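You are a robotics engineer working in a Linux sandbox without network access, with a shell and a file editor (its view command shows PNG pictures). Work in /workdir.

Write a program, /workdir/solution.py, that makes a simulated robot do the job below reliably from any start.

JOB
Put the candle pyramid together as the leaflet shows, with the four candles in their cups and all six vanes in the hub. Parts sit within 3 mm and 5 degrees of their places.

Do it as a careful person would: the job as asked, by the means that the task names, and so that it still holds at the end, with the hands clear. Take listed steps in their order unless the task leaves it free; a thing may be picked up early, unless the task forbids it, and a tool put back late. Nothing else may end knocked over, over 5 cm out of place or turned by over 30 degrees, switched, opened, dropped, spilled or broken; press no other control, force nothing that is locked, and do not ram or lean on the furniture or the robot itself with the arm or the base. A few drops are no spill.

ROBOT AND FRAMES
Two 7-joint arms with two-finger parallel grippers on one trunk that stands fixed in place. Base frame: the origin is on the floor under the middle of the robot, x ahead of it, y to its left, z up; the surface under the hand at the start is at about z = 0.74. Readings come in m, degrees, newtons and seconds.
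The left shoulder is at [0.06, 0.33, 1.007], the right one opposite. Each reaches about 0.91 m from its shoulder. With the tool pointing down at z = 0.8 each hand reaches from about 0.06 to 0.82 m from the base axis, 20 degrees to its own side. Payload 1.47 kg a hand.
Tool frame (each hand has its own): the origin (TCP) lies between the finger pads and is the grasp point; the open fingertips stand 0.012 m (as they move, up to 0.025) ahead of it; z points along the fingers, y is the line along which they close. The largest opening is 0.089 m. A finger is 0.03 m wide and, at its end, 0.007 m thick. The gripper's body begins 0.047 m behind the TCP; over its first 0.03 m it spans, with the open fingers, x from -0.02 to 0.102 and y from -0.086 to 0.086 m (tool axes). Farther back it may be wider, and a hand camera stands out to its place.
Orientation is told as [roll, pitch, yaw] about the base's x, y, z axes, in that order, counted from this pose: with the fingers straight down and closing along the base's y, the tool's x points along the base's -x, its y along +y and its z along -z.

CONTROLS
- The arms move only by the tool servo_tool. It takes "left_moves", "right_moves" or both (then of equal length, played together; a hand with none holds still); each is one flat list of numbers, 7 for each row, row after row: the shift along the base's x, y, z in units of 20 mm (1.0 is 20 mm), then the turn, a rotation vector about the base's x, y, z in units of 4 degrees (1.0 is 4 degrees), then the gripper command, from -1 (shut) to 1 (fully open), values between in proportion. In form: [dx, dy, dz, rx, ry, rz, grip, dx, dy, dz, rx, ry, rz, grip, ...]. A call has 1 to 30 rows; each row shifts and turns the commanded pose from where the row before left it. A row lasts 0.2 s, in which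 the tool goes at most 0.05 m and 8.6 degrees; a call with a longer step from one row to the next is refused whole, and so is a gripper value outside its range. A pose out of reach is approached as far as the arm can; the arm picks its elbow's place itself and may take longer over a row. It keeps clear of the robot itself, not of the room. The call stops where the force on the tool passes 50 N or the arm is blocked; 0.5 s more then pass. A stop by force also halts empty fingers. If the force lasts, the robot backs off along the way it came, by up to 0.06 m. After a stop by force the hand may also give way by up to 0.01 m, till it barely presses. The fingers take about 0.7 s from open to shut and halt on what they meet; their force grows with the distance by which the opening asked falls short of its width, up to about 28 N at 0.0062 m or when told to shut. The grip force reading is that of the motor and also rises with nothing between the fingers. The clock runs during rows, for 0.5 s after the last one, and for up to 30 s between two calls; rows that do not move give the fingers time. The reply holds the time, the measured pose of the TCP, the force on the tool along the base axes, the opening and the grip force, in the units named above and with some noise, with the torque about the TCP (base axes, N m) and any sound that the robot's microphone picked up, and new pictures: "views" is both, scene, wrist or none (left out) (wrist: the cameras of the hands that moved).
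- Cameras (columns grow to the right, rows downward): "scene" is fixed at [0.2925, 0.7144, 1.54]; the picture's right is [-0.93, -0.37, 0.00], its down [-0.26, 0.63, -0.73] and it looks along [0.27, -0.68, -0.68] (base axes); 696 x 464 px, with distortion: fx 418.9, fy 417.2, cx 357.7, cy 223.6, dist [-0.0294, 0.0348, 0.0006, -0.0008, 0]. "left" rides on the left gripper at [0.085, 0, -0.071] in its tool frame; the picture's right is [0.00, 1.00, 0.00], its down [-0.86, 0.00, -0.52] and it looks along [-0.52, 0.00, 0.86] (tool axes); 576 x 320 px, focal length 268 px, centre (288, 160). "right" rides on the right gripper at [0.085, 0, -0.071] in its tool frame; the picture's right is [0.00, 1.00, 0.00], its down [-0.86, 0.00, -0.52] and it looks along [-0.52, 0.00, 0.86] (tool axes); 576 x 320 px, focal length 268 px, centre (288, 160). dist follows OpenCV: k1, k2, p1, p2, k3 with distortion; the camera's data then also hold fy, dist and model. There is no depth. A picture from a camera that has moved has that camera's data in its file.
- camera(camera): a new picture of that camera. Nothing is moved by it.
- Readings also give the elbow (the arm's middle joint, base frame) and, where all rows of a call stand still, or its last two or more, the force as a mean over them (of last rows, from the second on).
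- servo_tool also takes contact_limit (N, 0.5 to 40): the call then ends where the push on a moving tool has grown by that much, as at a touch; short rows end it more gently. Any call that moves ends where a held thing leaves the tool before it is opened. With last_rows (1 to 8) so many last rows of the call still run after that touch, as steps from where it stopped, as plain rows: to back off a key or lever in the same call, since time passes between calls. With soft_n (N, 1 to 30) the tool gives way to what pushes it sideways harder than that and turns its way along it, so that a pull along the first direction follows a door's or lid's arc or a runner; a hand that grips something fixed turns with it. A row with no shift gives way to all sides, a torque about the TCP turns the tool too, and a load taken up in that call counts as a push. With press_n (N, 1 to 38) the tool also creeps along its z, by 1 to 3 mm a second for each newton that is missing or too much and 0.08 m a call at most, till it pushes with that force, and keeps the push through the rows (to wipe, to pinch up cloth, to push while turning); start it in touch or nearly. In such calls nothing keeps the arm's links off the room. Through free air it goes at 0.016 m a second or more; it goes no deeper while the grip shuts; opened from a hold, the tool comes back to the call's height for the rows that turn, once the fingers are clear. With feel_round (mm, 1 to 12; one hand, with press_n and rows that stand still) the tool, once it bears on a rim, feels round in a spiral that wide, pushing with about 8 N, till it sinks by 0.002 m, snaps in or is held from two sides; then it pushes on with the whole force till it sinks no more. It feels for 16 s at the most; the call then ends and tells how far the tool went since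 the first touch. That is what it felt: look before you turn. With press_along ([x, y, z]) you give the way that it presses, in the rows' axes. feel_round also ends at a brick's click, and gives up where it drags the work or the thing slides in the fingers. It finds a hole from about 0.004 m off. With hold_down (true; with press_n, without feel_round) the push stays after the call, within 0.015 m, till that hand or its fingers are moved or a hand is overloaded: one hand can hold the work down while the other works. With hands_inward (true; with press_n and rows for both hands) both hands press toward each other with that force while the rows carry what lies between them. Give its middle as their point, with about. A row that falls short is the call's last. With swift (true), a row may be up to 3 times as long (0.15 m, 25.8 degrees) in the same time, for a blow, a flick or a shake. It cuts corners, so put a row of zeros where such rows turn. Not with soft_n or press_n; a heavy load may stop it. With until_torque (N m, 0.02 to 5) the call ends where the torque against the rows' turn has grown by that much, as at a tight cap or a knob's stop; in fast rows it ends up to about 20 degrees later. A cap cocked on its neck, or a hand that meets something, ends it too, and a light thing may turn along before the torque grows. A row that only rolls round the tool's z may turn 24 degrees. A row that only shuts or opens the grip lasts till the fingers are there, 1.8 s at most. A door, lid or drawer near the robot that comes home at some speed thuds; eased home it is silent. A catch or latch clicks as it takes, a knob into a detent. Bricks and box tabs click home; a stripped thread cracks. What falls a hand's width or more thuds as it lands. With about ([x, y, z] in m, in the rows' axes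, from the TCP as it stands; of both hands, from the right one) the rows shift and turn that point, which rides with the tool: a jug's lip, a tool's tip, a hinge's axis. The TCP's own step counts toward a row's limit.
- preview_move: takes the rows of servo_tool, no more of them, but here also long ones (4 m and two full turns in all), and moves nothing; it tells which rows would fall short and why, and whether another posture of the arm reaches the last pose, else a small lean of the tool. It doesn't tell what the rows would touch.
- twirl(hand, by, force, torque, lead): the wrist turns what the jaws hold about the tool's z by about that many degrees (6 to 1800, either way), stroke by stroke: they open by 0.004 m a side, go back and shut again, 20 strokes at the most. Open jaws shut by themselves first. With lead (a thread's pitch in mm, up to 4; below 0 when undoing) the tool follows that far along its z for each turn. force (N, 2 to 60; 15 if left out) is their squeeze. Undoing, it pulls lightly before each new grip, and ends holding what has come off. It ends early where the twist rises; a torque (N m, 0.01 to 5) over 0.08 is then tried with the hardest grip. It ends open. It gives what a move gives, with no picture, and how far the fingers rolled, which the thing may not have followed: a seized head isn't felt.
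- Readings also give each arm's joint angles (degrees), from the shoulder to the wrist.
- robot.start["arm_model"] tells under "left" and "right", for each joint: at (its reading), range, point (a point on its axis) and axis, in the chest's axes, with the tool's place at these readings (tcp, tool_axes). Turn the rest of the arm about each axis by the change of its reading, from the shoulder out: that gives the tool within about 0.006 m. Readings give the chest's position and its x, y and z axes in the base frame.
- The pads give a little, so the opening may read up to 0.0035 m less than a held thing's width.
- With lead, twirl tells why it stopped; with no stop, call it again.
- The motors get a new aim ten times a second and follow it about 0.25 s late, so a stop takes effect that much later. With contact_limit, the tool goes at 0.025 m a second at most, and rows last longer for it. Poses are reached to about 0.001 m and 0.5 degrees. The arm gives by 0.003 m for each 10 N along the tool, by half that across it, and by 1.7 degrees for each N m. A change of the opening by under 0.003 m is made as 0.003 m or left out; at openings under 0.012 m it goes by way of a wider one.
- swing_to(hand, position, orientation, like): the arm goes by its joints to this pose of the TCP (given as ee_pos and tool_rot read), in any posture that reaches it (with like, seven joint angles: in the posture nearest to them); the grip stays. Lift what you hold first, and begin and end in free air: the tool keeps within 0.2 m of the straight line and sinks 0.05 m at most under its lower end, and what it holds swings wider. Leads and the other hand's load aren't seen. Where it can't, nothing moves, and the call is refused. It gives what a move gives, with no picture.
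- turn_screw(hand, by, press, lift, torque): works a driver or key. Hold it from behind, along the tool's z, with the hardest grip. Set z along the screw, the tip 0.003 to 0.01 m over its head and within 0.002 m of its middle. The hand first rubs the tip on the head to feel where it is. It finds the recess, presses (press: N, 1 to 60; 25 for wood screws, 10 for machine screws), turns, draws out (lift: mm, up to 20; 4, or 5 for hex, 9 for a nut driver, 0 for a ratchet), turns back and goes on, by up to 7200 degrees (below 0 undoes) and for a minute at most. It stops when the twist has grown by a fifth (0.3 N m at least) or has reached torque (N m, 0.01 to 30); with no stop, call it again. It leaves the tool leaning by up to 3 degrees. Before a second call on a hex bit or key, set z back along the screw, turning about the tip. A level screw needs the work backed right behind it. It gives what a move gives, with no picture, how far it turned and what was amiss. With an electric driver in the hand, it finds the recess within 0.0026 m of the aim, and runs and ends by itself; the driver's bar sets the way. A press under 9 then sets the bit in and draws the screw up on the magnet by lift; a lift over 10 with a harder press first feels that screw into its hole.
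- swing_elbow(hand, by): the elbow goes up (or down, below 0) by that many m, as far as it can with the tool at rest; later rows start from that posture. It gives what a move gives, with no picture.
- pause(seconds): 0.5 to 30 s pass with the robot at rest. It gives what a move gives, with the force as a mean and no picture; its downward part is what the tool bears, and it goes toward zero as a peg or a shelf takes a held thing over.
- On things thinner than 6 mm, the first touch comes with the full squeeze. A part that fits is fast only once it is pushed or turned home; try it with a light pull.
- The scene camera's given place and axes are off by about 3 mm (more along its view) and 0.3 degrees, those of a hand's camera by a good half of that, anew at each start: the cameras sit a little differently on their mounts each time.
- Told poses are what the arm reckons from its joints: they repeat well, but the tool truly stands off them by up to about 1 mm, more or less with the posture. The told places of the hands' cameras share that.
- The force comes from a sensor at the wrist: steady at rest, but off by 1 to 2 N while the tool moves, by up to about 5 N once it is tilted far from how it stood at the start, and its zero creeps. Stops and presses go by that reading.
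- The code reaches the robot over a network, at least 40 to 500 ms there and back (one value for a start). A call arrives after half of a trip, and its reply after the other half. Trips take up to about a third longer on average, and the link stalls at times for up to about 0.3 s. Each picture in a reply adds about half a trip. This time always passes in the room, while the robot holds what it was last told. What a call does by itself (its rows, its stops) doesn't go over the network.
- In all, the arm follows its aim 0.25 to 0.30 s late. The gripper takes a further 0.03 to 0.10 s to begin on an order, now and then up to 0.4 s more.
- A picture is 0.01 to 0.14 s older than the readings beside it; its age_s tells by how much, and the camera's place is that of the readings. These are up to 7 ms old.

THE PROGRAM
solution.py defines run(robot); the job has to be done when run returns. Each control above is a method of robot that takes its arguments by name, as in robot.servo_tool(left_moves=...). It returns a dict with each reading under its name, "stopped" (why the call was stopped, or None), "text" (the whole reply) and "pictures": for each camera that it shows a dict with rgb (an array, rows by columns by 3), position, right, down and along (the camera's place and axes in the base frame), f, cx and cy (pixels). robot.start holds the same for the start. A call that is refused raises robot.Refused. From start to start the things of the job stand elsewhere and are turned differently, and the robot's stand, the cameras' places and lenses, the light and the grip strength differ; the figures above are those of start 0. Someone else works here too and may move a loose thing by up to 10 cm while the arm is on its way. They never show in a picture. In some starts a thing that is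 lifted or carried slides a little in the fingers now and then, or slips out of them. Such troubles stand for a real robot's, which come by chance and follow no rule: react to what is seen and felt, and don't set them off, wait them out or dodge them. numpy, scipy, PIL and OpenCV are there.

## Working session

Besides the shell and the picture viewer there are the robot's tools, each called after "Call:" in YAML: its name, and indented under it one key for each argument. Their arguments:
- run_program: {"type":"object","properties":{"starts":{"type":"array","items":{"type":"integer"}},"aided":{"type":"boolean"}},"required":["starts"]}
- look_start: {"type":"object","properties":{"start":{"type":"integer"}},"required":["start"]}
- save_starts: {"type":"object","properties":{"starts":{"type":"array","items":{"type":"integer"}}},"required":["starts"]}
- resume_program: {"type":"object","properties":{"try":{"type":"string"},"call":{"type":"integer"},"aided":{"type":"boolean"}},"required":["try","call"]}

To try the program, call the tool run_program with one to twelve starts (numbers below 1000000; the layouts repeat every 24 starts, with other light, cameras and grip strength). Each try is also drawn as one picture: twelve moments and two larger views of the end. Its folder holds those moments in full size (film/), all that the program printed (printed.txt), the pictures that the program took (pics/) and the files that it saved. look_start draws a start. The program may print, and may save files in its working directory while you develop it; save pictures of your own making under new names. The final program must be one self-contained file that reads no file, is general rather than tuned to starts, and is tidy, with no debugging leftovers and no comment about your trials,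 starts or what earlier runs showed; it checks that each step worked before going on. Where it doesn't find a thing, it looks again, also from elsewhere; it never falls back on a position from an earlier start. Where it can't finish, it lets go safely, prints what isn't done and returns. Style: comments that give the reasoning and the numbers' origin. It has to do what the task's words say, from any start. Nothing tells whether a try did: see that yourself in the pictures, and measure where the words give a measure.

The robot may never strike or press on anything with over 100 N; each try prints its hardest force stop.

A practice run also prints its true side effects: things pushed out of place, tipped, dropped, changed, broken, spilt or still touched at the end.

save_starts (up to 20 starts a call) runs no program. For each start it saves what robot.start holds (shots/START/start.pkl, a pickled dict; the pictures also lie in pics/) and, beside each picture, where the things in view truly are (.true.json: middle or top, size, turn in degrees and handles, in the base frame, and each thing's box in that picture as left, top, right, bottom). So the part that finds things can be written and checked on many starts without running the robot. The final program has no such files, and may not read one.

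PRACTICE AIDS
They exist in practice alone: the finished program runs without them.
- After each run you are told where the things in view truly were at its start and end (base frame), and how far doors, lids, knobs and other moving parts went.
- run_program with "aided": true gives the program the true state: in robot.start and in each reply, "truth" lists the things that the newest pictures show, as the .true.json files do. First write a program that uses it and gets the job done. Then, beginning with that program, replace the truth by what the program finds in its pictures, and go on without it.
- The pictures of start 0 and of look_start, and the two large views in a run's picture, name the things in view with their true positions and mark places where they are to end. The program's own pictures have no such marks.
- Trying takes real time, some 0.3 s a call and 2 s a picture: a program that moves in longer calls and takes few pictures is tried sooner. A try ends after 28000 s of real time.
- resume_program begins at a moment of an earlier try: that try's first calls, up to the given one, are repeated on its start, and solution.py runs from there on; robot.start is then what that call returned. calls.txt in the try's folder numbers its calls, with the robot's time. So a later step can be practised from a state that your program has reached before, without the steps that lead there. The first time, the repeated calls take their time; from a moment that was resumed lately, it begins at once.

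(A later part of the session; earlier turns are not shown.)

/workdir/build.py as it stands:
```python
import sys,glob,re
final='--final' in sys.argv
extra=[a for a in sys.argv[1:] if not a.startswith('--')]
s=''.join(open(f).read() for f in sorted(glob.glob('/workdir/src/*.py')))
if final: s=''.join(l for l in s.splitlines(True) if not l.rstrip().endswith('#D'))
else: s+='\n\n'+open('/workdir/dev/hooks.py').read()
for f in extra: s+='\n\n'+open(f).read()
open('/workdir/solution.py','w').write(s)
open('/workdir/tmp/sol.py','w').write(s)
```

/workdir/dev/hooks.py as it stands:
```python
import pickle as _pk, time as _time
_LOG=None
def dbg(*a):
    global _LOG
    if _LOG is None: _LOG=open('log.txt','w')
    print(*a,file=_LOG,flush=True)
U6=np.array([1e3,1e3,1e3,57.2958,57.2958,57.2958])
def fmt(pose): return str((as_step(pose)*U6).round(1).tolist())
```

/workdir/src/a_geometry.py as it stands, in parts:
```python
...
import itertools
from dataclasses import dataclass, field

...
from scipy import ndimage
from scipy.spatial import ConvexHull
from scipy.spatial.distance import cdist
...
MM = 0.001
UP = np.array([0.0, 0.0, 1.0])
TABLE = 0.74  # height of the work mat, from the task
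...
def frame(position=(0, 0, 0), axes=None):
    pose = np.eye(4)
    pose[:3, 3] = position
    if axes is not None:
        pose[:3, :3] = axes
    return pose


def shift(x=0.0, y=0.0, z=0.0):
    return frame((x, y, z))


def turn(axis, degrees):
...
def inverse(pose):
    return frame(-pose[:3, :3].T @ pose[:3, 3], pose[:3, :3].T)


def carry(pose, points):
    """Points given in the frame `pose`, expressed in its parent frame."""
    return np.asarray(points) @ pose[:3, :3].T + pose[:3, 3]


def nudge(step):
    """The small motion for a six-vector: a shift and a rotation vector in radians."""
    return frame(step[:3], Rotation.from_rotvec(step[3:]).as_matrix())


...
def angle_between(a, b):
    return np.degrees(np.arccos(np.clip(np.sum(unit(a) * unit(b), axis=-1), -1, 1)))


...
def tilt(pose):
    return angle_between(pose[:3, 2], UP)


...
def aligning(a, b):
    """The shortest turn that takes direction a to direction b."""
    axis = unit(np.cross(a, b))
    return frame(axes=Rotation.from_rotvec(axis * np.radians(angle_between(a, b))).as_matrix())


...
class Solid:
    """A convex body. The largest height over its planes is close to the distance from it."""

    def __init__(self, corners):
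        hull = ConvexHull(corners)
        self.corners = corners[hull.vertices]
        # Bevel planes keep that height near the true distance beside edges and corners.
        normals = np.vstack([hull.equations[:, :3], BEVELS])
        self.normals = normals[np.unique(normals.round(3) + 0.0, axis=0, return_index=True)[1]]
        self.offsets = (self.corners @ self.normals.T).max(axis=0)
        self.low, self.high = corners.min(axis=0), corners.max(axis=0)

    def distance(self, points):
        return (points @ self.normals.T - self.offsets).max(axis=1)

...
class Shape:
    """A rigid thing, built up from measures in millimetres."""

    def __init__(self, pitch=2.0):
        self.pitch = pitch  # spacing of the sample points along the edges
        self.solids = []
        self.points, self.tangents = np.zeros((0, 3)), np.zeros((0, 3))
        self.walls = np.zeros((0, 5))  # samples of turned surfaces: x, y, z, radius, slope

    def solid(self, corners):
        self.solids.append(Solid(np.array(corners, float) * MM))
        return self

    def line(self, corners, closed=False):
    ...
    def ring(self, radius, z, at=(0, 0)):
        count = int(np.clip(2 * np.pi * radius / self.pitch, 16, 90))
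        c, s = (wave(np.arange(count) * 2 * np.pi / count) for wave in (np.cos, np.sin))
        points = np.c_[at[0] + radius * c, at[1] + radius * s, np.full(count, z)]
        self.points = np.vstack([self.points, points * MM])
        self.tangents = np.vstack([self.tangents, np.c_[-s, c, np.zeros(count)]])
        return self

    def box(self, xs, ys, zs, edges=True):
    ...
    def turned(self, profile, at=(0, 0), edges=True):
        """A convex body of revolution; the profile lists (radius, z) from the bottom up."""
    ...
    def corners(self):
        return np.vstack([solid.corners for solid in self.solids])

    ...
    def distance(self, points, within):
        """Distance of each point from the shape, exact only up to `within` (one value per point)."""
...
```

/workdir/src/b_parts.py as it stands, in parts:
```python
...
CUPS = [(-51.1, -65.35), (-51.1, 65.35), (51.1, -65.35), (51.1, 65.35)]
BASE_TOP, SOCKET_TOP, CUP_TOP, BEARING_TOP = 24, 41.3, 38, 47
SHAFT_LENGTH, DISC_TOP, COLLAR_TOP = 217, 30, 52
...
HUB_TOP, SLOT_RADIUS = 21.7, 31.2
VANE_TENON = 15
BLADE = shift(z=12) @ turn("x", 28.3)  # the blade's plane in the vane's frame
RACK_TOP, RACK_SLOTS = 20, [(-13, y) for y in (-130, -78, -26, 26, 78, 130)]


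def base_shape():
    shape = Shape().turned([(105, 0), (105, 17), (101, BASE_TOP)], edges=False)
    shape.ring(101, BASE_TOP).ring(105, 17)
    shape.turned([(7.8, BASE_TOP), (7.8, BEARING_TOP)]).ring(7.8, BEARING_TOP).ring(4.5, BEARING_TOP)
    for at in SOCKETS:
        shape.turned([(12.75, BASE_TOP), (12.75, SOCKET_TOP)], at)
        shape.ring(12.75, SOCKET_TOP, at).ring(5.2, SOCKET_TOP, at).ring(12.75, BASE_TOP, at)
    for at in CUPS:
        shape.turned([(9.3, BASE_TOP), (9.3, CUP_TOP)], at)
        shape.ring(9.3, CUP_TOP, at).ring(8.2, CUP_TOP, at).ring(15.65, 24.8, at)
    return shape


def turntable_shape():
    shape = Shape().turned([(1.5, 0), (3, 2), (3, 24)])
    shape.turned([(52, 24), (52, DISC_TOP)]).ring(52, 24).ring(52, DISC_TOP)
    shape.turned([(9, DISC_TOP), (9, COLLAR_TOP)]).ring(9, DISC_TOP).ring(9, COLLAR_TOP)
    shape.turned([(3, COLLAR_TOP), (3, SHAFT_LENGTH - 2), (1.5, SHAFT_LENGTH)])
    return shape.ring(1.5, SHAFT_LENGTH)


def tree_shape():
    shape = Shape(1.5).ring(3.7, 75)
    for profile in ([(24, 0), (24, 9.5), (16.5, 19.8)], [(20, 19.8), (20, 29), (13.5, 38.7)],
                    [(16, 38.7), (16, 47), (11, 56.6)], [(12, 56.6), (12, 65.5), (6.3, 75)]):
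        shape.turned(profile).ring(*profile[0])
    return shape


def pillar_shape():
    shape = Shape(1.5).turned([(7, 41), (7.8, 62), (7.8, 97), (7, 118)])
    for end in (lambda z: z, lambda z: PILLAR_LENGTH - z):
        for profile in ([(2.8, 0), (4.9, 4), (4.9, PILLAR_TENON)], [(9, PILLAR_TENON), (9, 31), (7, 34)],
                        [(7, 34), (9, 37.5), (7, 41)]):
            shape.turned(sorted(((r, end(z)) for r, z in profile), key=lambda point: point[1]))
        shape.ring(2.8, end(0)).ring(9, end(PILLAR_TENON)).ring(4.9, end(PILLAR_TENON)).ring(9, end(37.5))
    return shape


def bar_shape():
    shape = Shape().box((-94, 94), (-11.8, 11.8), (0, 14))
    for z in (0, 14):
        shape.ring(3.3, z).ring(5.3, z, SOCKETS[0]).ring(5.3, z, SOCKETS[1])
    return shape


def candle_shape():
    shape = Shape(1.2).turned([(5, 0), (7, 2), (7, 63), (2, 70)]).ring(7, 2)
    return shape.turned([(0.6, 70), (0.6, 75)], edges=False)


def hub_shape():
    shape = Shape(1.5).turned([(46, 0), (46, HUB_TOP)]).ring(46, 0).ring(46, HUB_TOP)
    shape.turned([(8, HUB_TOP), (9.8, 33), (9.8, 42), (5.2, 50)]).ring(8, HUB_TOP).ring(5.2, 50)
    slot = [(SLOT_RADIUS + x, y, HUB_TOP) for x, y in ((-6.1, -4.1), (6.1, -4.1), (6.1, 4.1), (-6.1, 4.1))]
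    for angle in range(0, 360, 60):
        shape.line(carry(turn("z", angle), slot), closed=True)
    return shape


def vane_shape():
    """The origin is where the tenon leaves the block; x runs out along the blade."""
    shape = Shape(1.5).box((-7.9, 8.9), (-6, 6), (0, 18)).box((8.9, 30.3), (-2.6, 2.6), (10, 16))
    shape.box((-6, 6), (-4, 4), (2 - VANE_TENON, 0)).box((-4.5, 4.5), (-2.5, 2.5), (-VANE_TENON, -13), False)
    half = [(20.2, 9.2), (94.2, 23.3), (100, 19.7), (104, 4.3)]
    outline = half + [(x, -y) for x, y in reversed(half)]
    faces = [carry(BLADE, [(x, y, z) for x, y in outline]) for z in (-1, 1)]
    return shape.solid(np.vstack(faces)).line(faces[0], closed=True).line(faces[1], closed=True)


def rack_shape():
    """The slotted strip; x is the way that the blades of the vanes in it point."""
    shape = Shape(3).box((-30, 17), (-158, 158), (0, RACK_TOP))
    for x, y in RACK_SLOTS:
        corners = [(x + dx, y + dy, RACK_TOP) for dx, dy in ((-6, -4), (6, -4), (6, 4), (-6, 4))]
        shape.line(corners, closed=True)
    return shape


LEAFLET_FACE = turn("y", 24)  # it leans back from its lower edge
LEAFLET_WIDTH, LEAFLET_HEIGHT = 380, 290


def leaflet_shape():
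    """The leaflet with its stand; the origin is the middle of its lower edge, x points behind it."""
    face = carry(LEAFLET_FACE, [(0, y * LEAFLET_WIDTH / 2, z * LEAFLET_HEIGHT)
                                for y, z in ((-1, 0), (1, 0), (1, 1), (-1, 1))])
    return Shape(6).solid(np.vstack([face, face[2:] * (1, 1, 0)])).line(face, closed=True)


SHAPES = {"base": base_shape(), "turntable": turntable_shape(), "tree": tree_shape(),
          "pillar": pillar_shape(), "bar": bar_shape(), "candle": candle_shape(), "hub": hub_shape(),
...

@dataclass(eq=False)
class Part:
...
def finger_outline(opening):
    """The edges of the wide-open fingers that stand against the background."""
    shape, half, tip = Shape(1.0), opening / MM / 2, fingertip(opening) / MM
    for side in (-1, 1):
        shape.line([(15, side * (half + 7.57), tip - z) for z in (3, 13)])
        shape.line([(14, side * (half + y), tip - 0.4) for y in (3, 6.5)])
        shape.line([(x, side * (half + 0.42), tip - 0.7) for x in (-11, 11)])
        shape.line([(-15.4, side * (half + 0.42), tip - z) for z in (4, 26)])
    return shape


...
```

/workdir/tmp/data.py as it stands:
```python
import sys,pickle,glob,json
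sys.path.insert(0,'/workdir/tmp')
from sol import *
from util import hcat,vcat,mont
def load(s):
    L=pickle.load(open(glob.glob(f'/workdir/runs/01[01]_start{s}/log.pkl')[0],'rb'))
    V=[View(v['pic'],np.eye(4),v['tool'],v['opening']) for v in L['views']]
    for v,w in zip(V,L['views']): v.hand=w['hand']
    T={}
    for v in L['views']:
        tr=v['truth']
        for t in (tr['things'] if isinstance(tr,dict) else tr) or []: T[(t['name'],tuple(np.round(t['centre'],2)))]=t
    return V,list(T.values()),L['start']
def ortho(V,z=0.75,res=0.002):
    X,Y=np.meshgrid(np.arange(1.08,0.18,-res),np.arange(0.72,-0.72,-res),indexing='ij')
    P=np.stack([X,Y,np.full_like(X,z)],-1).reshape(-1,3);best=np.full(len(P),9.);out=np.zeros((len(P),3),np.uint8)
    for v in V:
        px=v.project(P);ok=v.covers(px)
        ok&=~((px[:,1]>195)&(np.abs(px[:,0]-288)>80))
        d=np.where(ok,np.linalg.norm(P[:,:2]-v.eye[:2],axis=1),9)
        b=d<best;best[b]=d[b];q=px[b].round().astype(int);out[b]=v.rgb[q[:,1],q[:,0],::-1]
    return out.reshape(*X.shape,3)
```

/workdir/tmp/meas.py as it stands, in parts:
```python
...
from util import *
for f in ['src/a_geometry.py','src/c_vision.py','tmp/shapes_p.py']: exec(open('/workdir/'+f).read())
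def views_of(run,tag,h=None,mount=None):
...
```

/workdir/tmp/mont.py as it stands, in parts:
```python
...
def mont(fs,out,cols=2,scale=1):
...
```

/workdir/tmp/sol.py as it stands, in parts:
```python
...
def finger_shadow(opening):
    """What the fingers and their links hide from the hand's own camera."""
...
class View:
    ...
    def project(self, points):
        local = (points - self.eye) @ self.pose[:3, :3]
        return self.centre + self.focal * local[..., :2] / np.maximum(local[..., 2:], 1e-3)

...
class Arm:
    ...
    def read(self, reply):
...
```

View /workdir/tmp/m1.png

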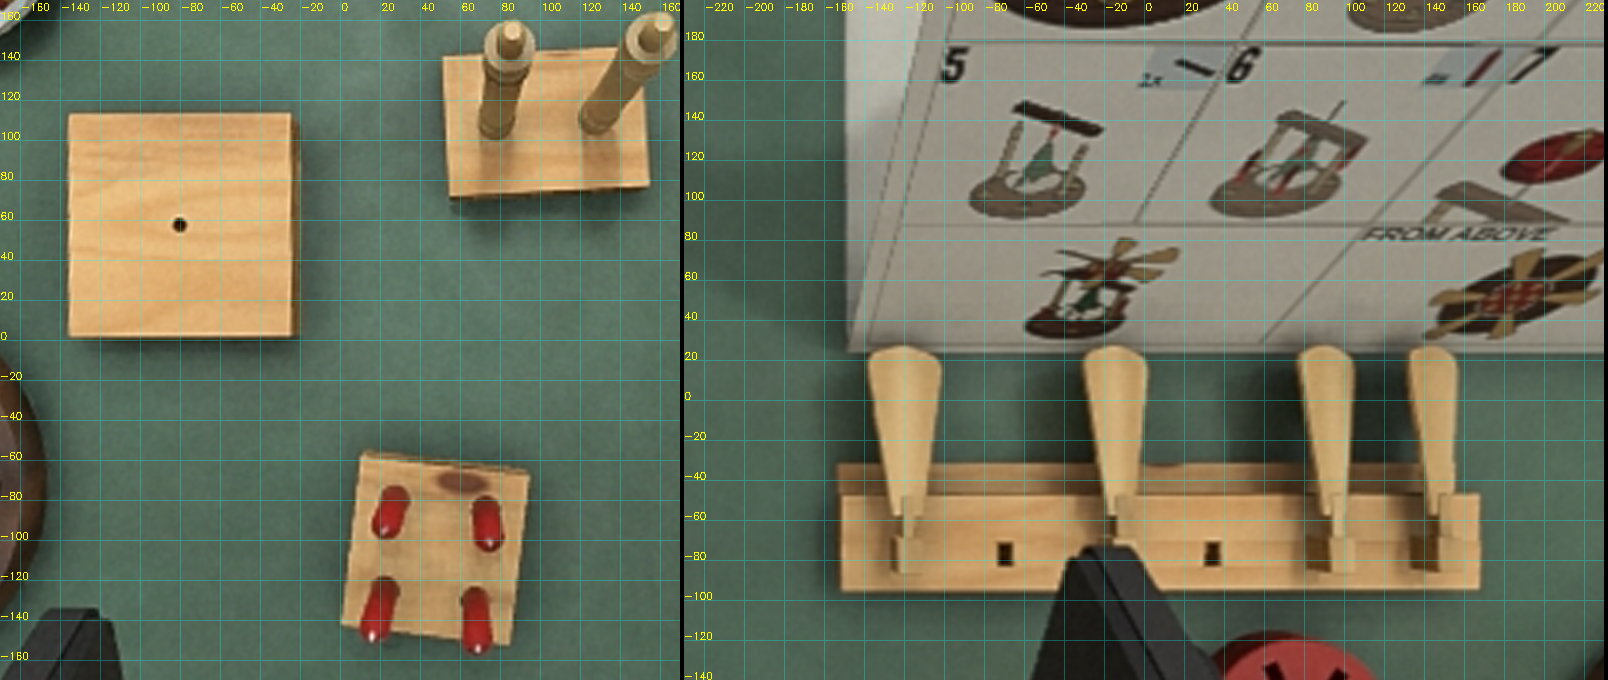

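```bash
cd /workdir && python3 - <<'EOF'
import re
p='src/a_geometry.py';s=open(p).read()
s=s.replace('''    def __init__(self, corners):
        hull = ConvexHull(corners)
''','''    def __init__(self, corners, colour):
        self.colour = colour
        hull = ConvexHull(corners)
''')
s=s.replace('''    def __init__(self, pitch=2.0):
        self.pitch = pitch  # spacing of the sample points along the edges
''','''    def __init__(self, colour=None, pitch=2.0):
        self.colour = colour  # of the solids that are added next
        self.pitch = pitch  # spacing of the sample points along the edges
''')
s=s.replace('''    def solid(self, corners):
        self.solids.append(Solid(np.array(corners, float) * MM))
''','''    def paint(self, colour):
        self.colour = colour
        return self

    def solid(self, corners):
        self.solids.append(Solid(np.array(corners, float) * MM, self.colour))
''')
s=s.replace("from dataclasses import dataclass, field","from dataclasses import dataclass")
open(p,'w').write(s)

p='src/b_parts.py';s=open(p).read()
s=s.replace('''RACK_TOP, RACK_SLOTS = 20, [(-13, y) for y in (-130, -78, -26, 26, 78, 130)]
''','''HOLDER_TOP = 20
''')
s=s.replace('''    shape = Shape().turned([(105, 0), (105, 17), (101, BASE_TOP)], edges=False)
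    shape.ring(101, BASE_TOP).ring(105, 17)
    shape.turned([(7.8, BASE_TOP), (7.8, BEARING_TOP)]).ring(7.8, BEARING_TOP).ring(4.5, BEARING_TOP)
''','''    shape = Shape("dark").turned([(105, 0), (105, 17), (101, BASE_TOP)], edges=False)
    shape.ring(101, BASE_TOP).ring(105, 17)
''')
s=s.replace('''    for at in CUPS:
        shape.turned''','''    shape.paint("brass").turned([(7.8, BASE_TOP), (7.8, BEARING_TOP)]).ring(7.8, BEARING_TOP).ring(4.5, BEARING_TOP)
    for at in CUPS:
        shape.turned''')
s=s.replace('''    shape = Shape().turned([(1.5, 0), (3, 2), (3, 24)])
    shape.turned([(52, 24), (52, DISC_TOP)]).ring(52, 24).ring(52, DISC_TOP)
    shape.turned([(9, DISC_TOP), (9, COLLAR_TOP)]).ring(9, DISC_TOP).ring(9, COLLAR_TOP)
''','''    shape = Shape("white").turned([(52, 24), (52, DISC_TOP)]).ring(52, 24).ring(52, DISC_TOP)
    shape.paint(None).turned([(1.5, 0), (3, 2), (3, 24)])
    shape.turned([(9, DISC_TOP), (9, COLLAR_TOP)]).ring(9, DISC_TOP).ring(9, COLLAR_TOP)
''')
s=s.replace('shape = Shape(1.5).ring(3.7, 75)','shape = Shape("fir", 1.5).ring(3.7, 75)')
s=s.replace('shape = Shape(1.5).turned([(7, 41)','shape = Shape("light", 1.5).turned([(7, 41)')
s=s.replace('shape = Shape().box((-94, 94)','shape = Shape("dark").box((-94, 94)')
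s=s.replace('shape = Shape(1.2).turned([(5, 0)','shape = Shape("red", 1.2).turned([(5, 0)')
s=s.replace('return shape.turned([(0.6, 70)','return shape.paint(None).turned([(0.6, 70)')
s=s.replace('shape = Shape(1.5).turned([(46, 0)','shape = Shape("red", 1.5).turned([(46, 0)')
s=s.replace('    shape.turned([(8, HUB_TOP), (9.8, 33), (9.8, 42), (5.2, 50)]).ring(8, HUB_TOP).ring(5.2, 50)','    shape.paint("light").turned([(8, HUB_TOP), (9.8, 33), (9.8, 42), (5.2, 50)]).ring(8, HUB_TOP).ring(5.2, 50)')
a=s.index('def vane_shape');b=s.index('@dataclass(eq=False)')
s=s[:a]+'''def vane_shape():
    """The origin is where the tenon leaves the block; x runs out along the blade."""
    half = [(20.2, 9.2), (94.2, 23.3), (100, 19.7), (104, 4.3)]
    outline = half + [(x, -y) for x, y in reversed(half)]
    faces = [carry(BLADE, [(x, y, z) for x, y in outline]) for z in (-1, 1)]
    shape = Shape("light", 1.5).solid(np.vstack(faces)).line(faces[0], closed=True).line(faces[1], closed=True)
    shape.box((-7.9, 8.9), (-6, 6), (0, 18)).box((8.9, 30.3), (-2.6, 2.6), (10, 16))
    shape.box((-6, 6), (-4, 4), (2 - VANE_TENON, 0))
    return shape.paint(None).box((-4.5, 4.5), (-2.5, 2.5), (-VANE_TENON, 2 - VANE_TENON), edges=False)


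def holder_shape(length, width, height=HOLDER_TOP):
    """One of the wooden blocks that the parts come in."""
    return Shape("light", 3).box((-length / 2, length / 2), (-width / 2, width / 2), (0, height))


def leaflet_shape():
    """An A3 sheet that leans back on its stand; the origin is the middle of its lower edge."""
    face = carry(turn("y", 24), [(0, -210, 0), (0, 210, 0), (0, 210, 297), (0, -210, 297)])
    shape = Shape("white", 6).solid(np.vstack([face, face + (3, 0, 0)])).line(face, closed=True)
    return shape.paint(None).solid(np.vstack([face, face[2:] * (1, 1, 0) + (70, 0, 0)]))


SHAPES = {"base": base_shape(), "turntable": turntable_shape(), "tree": tree_shape(),
          "pillar": pillar_shape(), "bar": bar_shape(), "candle": candle_shape(), "hub": hub_shape(),
          "vane": vane_shape(), "leaflet": leaflet_shape(), "rack": holder_shape(48, 320),
          "rest": holder_shape(110, 110, 28), "pillar block": holder_shape(100, 70),
          "candle block": holder_shape(86, 86)}


'''+s[b:]
s=s.replace("shape, half, tip = Shape(1.0), opening","shape, half, tip = Shape(pitch=1.0), opening")
open(p,'w').write(s)
EOF
python3 build.py && cd tmp && python3 - <<'EOF'
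from data import *
# stable rests from the hull
def rests(kind,com=None):
    sh=SHAPES[kind];C=sh.corners
    if com is None:
        vs=[ConvexHull(s.corners).volume for s in sh.solids];com=np.average([s.corners.mean(0) for s in sh.solids],axis=0,weights=vs)
    h=ConvexHull(C);out=[]
    for eq,simp in zip(h.equations,h.simplices):
        n=eq[:3];p=com-(com@n+eq[3])*n
        if (h.equations[:,:3]@p+h.equations[:,3]).max()<1e-6:
            R=aligning(n,-UP);e=Rotation.from_matrix(R[:3,:3]).as_euler('xyz',degrees=True)
            k=(round(e[0]),round(e[1]),round(-eq[3]*1000,1),round(angle_between(-n,UP)),round(-(com@n+eq[3])*1000,1))
            if not any(o[2:]==k[2:] for o in out): out.append(k)
    print(kind,(com*1000).round(1),'roll,pitch,z,tilt,comheight',out)
for k in ['vane','turntable','tree','pillar','candle','hub','bar']: rests(k)
EOF
```

```text
vane [40.7 -0.   8.8] roll,pitch,z,tilt,comheight [(90, -8, np.float64(7.1), 90, np.float64(13.0)), (-32, 13, np.float64(14.7), 34, np.float64(12.8)), (-80, -6, np.float64(6.7), 80, np.float64(12.6)), (-64, 0, np.float64(9.3), 64, np.float64(13.1)), (-43, 9, np.float64(13.2), 44, np.float64(13.1)), (152, 4, np.float64(19.3), 151, np.float64(8.5)), (0, -90, np.float64(7.9), 90, np.float64(48.6))]
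turntable [ 0.  -0.  37.8] roll,pitch,z,tilt,comheight [(4, 25, np.float64(0.6), 26, np.float64(34.8)), (113, -50, np.float64(57.5), 105, np.float64(47.9)), (136, -69, np.float64(58.0), 105, np.float64(48.2)), (-25, 6, np.float64(0.6), 25, np.float64(34.8)), (0, 0, np.float64(0.0), 0, np.float64(37.8)), (0, 0, np.float64(217.0), 180, np.float64(179.2))]
tree [-0. -0. 27.] roll,pitch,z,tilt,comheight [(107, -44, np.float64(25.5), 102, np.float64(19.6)), (109, -49, np.float64(25.4), 102, np.float64(19.7)), (0, 0, np.float64(-0.0), 0, np.float64(27.0)), (0, 0, np.float64(75.0), 180, np.float64(48.0))]
pillar [-0.  -0.  79.5] roll,pitch,z,tilt,comheight [(90, 15, np.float64(8.7), 90, np.float64(8.7)), (0, 0, np.float64(-0.0), 0, np.float64(79.5)), (0, 0, np.float64(159.0), 180, np.float64(79.5))]
candle [-0.  -0.  33.8] roll,pitch,z,tilt,comheight [(90, -75, np.float64(6.8), 90, np.float64(6.8)), (0, 0, np.float64(75.0), 180, np.float64(41.2)), (0, 0, np.float64(-0.0), 0, np.float64(33.8))]
hub [-0.  0. 12.] roll,pitch,z,tilt,comheight [(170, 33, np.float64(44.0), 145, np.float64(34.1)), (175, 35, np.float64(43.9), 145, np.float64(34.1)), (-90, -37, np.float64(45.6), 90, np.float64(45.6)), (0, 0, np.float64(-0.0), 0, np.float64(12.0)), (0, 0, np.float64(50.0), 180, np.float64(38.0))]
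bar [-0.  0.  7.] roll,pitch,z,tilt,comheight [(0, 0, np.float64(0.0), 0, np.float64(7.0)), (90, 0, np.float64(11.8), 90, np.float64(11.8)), (0, 90, np.float64(94.0), 90, np.float64(94.0)), (0, 0, np.float64(14.0), 180, np.float64(7.0))]<sys>:0: UserWarning: Gimbal lock detected. Setting third angle to zero since it is not possible to uniquely determine all angles.
```

```bash
cd /workdir && cat > src/d_search.py <<'EOF'


# ---------------------------------------------------------------------------
# Finding things. Every picture votes on which colour each small cell of space
# has; a part's colours are slid through those votes, and its edges then fitted.
# ---------------------------------------------------------------------------

COLOURS = ["unseen", "other", "mat", "fir", "red", "white", "dark", "light", "brass"]


def lying(roll, pitch, height):
    return shift(z=height * MM) @ turn("y", pitch) @ turn("x", roll)


# How a thing may be found: as it is laid out, and then as it would lie after a fall
# (on the faces of its convex hull that have its centre of mass above them).
RESTS = {"base": [lying(0, 0, 0)], "leaflet": [lying(0, 0, 0)], "rack": [lying(0, 0, 0)],
         "rest": [lying(0, 0, 0)], "pillar block": [lying(0, 0, 0)], "candle block": [lying(0, 0, 0)],
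         "turntable": [lying(0, 0, 6), lying(0, 0, 0), lying(0, 26.5, 0.6), lying(0, 105, 58)],
         "tree": [lying(0, 0, 0), lying(0, 102, 25.5)],
         "pillar": [lying(0, 0, 6), lying(0, 90, 9)],
         "candle": [lying(0, 0, 6), lying(0, 90, 7)],
         "bar": [lying(0, 0, 0), lying(90, 0, 11.8)],
         "hub": [lying(0, 0, 0)],
         "vane": [lying(0, 3.4, HOLDER_TOP), lying(-80, -6, 6.7), lying(90, -8, 7.1),
                  lying(-32, 13, 14.7), lying(152, 4, 19.3)]}
ROUND = ("turntable", "tree", "pillar", "candle")  # these look the same when turned about their axis


def colour_labels(view):
    """Each pixel's index in COLOURS. Taken as log ratios to the mat's green, the colours
    hardly change with light and camera; the limits lie midway between the measured ones."""
    logs = np.log(cv2.GaussianBlur(view.rgb, (0, 0), 0.7) + 6)
    tones = np.stack([logs[..., 0] - logs[..., 1], logs[..., 2] - logs[..., 1], logs[..., 1]])
    greenish = (tones[0] < -0.12) & (tones[0] > -0.5) & (tones[1] < 0.12) & (tones[2] > 3.8)
    mat = np.median(tones[:, greenish], axis=1) if greenish.mean() > 0.02 else np.array([-0.21, -0.16, 4.76])
    red, blue, bright = tones - mat[:, None, None]
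    tests = {"fir": red < -0.2, "mat": (red < 0.12) & (bright > -1), "brass": (blue < -0.52) & (red < 1),
             "red": red > 0.75, "other": bright < -1, "white": (red < 0.31) & (blue > -0.03),
             "dark": (blue - 0.25 * bright > -0.13) & (red > 0.28), "light": red > 0.15}
    labels = np.select(list(tests.values()), [COLOURS.index(name) for name in tests], 1).astype(np.uint8)
    for solid in finger_shadow(round(view.opening, 3)).solids:
        outline = cv2.convexHull(view.project(carry(view.tool, solid.corners)).round().astype(np.int32))
        cv2.fillConvexPoly(labels, outline, 0)
        cv2.polylines(labels, [outline], True, 0, 9)
    return labels


class Votes:
    """What the pictures say about the cells over a stretch of the table."""

    def __init__(self, views, low, high, pitch):
        self.views, self.pitch, self.origin = views, pitch, np.array([*low[:2], TABLE])
        xs, ys, zs = (np.arange(a, b, pitch, dtype=np.float32) for a, b in zip(self.origin, (*high[:2], TABLE + 0.16)))
        self.cells = np.stack(np.meshgrid(xs, ys, zs, indexing="ij"), axis=-1)
        self.tally = np.zeros((len(COLOURS), *self.cells.shape[:3]), np.uint8)
        for view in views:
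            pixels = view.project(self.cells.reshape(len(xs), -1, 3)).astype(np.float32)
            labels = cv2.remap(colour_labels(view), pixels, None, cv2.INTER_NEAREST).reshape(self.cells.shape[:3])
            for index, count in enumerate(self.tally):
                count += labels == index
        self.seen = len(views) - self.tally[0].astype(np.float32)
        self.open = self.seen >= min(2, len(views))  # cells that aren't explained yet

    def share(self, colour):
        """1 where all pictures agree on the colour. Another colour may be something in
        front, but bare mat behind a cell shows that it is empty, and so counts more."""
        bare = self.tally[COLOURS.index("mat")] if colour != "mat" else 0
        votes = self.tally[COLOURS.index(colour)] * 1.5 - 0.5 * self.seen - 1.0 * bare
        return np.clip(votes / np.maximum(self.seen, 1), 0, 1).astype(np.float32) * self.open

    def explain(self, part):
        corners = carry(part.pose, part.shape.corners)
        low, high = ((corner - self.origin) / self.pitch for corner in (corners.min(axis=0), corners.max(axis=0)))
        box = tuple(slice(max(int(a) - 2, 0), max(int(b) + 4, 0)) for a, b in zip(low, high))
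        cells = carry(inverse(part.pose), self.cells[box].reshape(-1, 3))
        near = np.full(len(cells), 0.012 if part.kind == "leaflet" else 0.003)
        self.open[box] &= (part.shape.distance(cells, near) > near).reshape(self.open[box].shape)

    def keep_to_mat(self):
        """Drop what lies beyond the mat: the tables next to it have their own clutter."""
        patches, _ = ndimage.label(self.share("mat")[:, :, 0] > 0.6)
        largest = patches == np.argmax(np.bincount(patches.ravel())[1:]) + 1
        on_mat = self.cells[:, :, 0, :2][largest]
        low, high = on_mat.min(axis=0), on_mat.max(axis=0)
        self.open &= np.all((self.cells[..., :2] > low - 0.01) & (self.cells[..., :2] < high + 0.01), axis=-1)
        return low, high


@functools.lru_cache(maxsize=None)
def pattern(kind, rest_index):
    """Points that have a colour (weight above 0) or, just beside the thing, don't have it."""
    shape, rest, random = SHAPES[kind], RESTS[kind][rest_index], np.random.default_rng(0)
    points, colours = [], []
    for solid in shape.solids:
        inside = random.uniform(solid.low, solid.high, (20000, 3))
        inside = inside[solid.distance(inside) < 0]
        inside = inside[carry(rest, inside)[:, 2] < 0.15]
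        count = min(len(inside), 72 if not points else 24) if solid.colour else 0
        points += list(inside[:count])
        colours += [solid.colour] * count
    footprint = carry(rest, np.vstack([points, shape.points, shape.corners]))
    footprint = footprint[footprint[:, 2] < 0.15]
    spokes = [(np.cos(a), np.sin(a), 0) for a in np.radians(np.arange(0, 360, 30))]
    beside = (footprint[:, None] + 0.0075 * np.array(spokes)).reshape(-1, 3)
    filled = carry(rest, np.vstack([solid.corners[random.integers(len(solid.corners), size=(3000, 3))].transpose(0, 2, 1)
                                    @ np.ones(3) / 3 for solid in shape.solids if solid.colour]))
    beside = beside[KDTree(np.vstack([footprint, filled])[:, :2]).query(beside[:, :2])[0] > 0.006]
    beside = carry(inverse(rest), random.permutation(beside)[:96])
    weights = np.r_[np.full(len(points), 1 / len(points)), np.full(len(beside), -1 / len(beside))]
    return np.vstack([points, beside]), np.array(colours + colours[:1] * len(beside)), weights


class Search:
    """The hunt for one kind of thing in a set of votes."""

    def __init__(self, votes, kind):
        self.votes, self.kind = votes, kind
        self.shares = {solid.colour: votes.share(solid.colour) for solid in SHAPES[kind].solids if solid.colour}

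    def scores(self, rest_index, places, order):
        """The match, up to 1, for each set of places of a pattern's points."""
        _, colours, weights = pattern(self.kind, rest_index)
        cells = (places - self.votes.origin) / self.votes.pitch
        cells[..., 2] = np.maximum(cells[..., 2], 0)
        return sum(ndimage.map_coordinates(share, np.moveaxis(cells[:, colours == colour], -1, 0), order=order)
                   @ weights[colours == colour] for colour, share in self.shares.items() if colour in colours)

    def slide(self, rests):
        """For each way of lying and each heading, the best place."""
        found = []
        for index in rests:
            rest, (points, colours, _) = RESTS[self.kind][index], pattern(self.kind, index)
            anchor = carry(rest, points[:72].mean(axis=0))
            layer = self.shares[colours[0]][:, :, round(anchor[2] / self.votes.pitch)]
            stride = 2 if np.ptp(points, axis=0).min() > 0.045 or self.kind == "leaflet" else 1
            spots = self.votes.cells[::stride, ::stride, 0][ndimage.maximum_filter(layer, 2)[::stride, ::stride] > 0.5]
            upright_round = self.kind in ROUND + ("hub",) and tilt(rest) < 1
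            for angle in range(0, 60 if upright_round else 360, 10) if len(spots) else []:
                pose = turn("z", angle) @ frame(-anchor * (1, 1, 0)) @ rest
                scores = self.scores(index, spots[:, None] + carry(pose, points), order=0)
                found.append((scores.max(), index, frame(spots[scores.argmax()]) @ pose))
        return sorted(found, key=lambda guess: -guess[0])

    def climb(self, index, pose, sigma):
        """Improve a guess by trying small changes to it."""
        points, random = pattern(self.kind, index)[0], np.random.default_rng(0)
        for size in np.geomspace(1, 0.15, 14):
            middle = frame(carry(pose, points.mean(axis=0)))
            steps = random.normal(size=(60, 6)) * sigma * size * (np.arange(60) > 0)[:, None]
            poses = [middle @ nudge(step) @ inverse(middle) @ pose for step in steps]
            scores = self.scores(index, np.array([carry(candidate, points) for candidate in poses]), order=1)
            pose = poses[scores.argmax()]
        return scores.max(), pose
EOF
sed -i 's/from scipy.spatial import ConvexHull/from scipy.spatial import ConvexHull, KDTree/' src/a_geometry.py
python3 build.py && cd tmp && python3 - <<'EOF'
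from data import *
pal=np.array([(0,0,0),(90,0,90),(90,120,70),(0,255,0),(0,0,255),(255,255,255),(30,50,110),(120,200,240),(0,255,255)],np.uint8)
ims=[]
for s,i in [(1,2),(21,9),(13,8),(9,4)]:
    V=load(s)[0];ims+=[V[i].rgb[...,::-1].astype(np.uint8),pal[colour_labels(V[i])]]
mont(ims,'m1.png',2,1)
EOF
```

```text
(no output)
```

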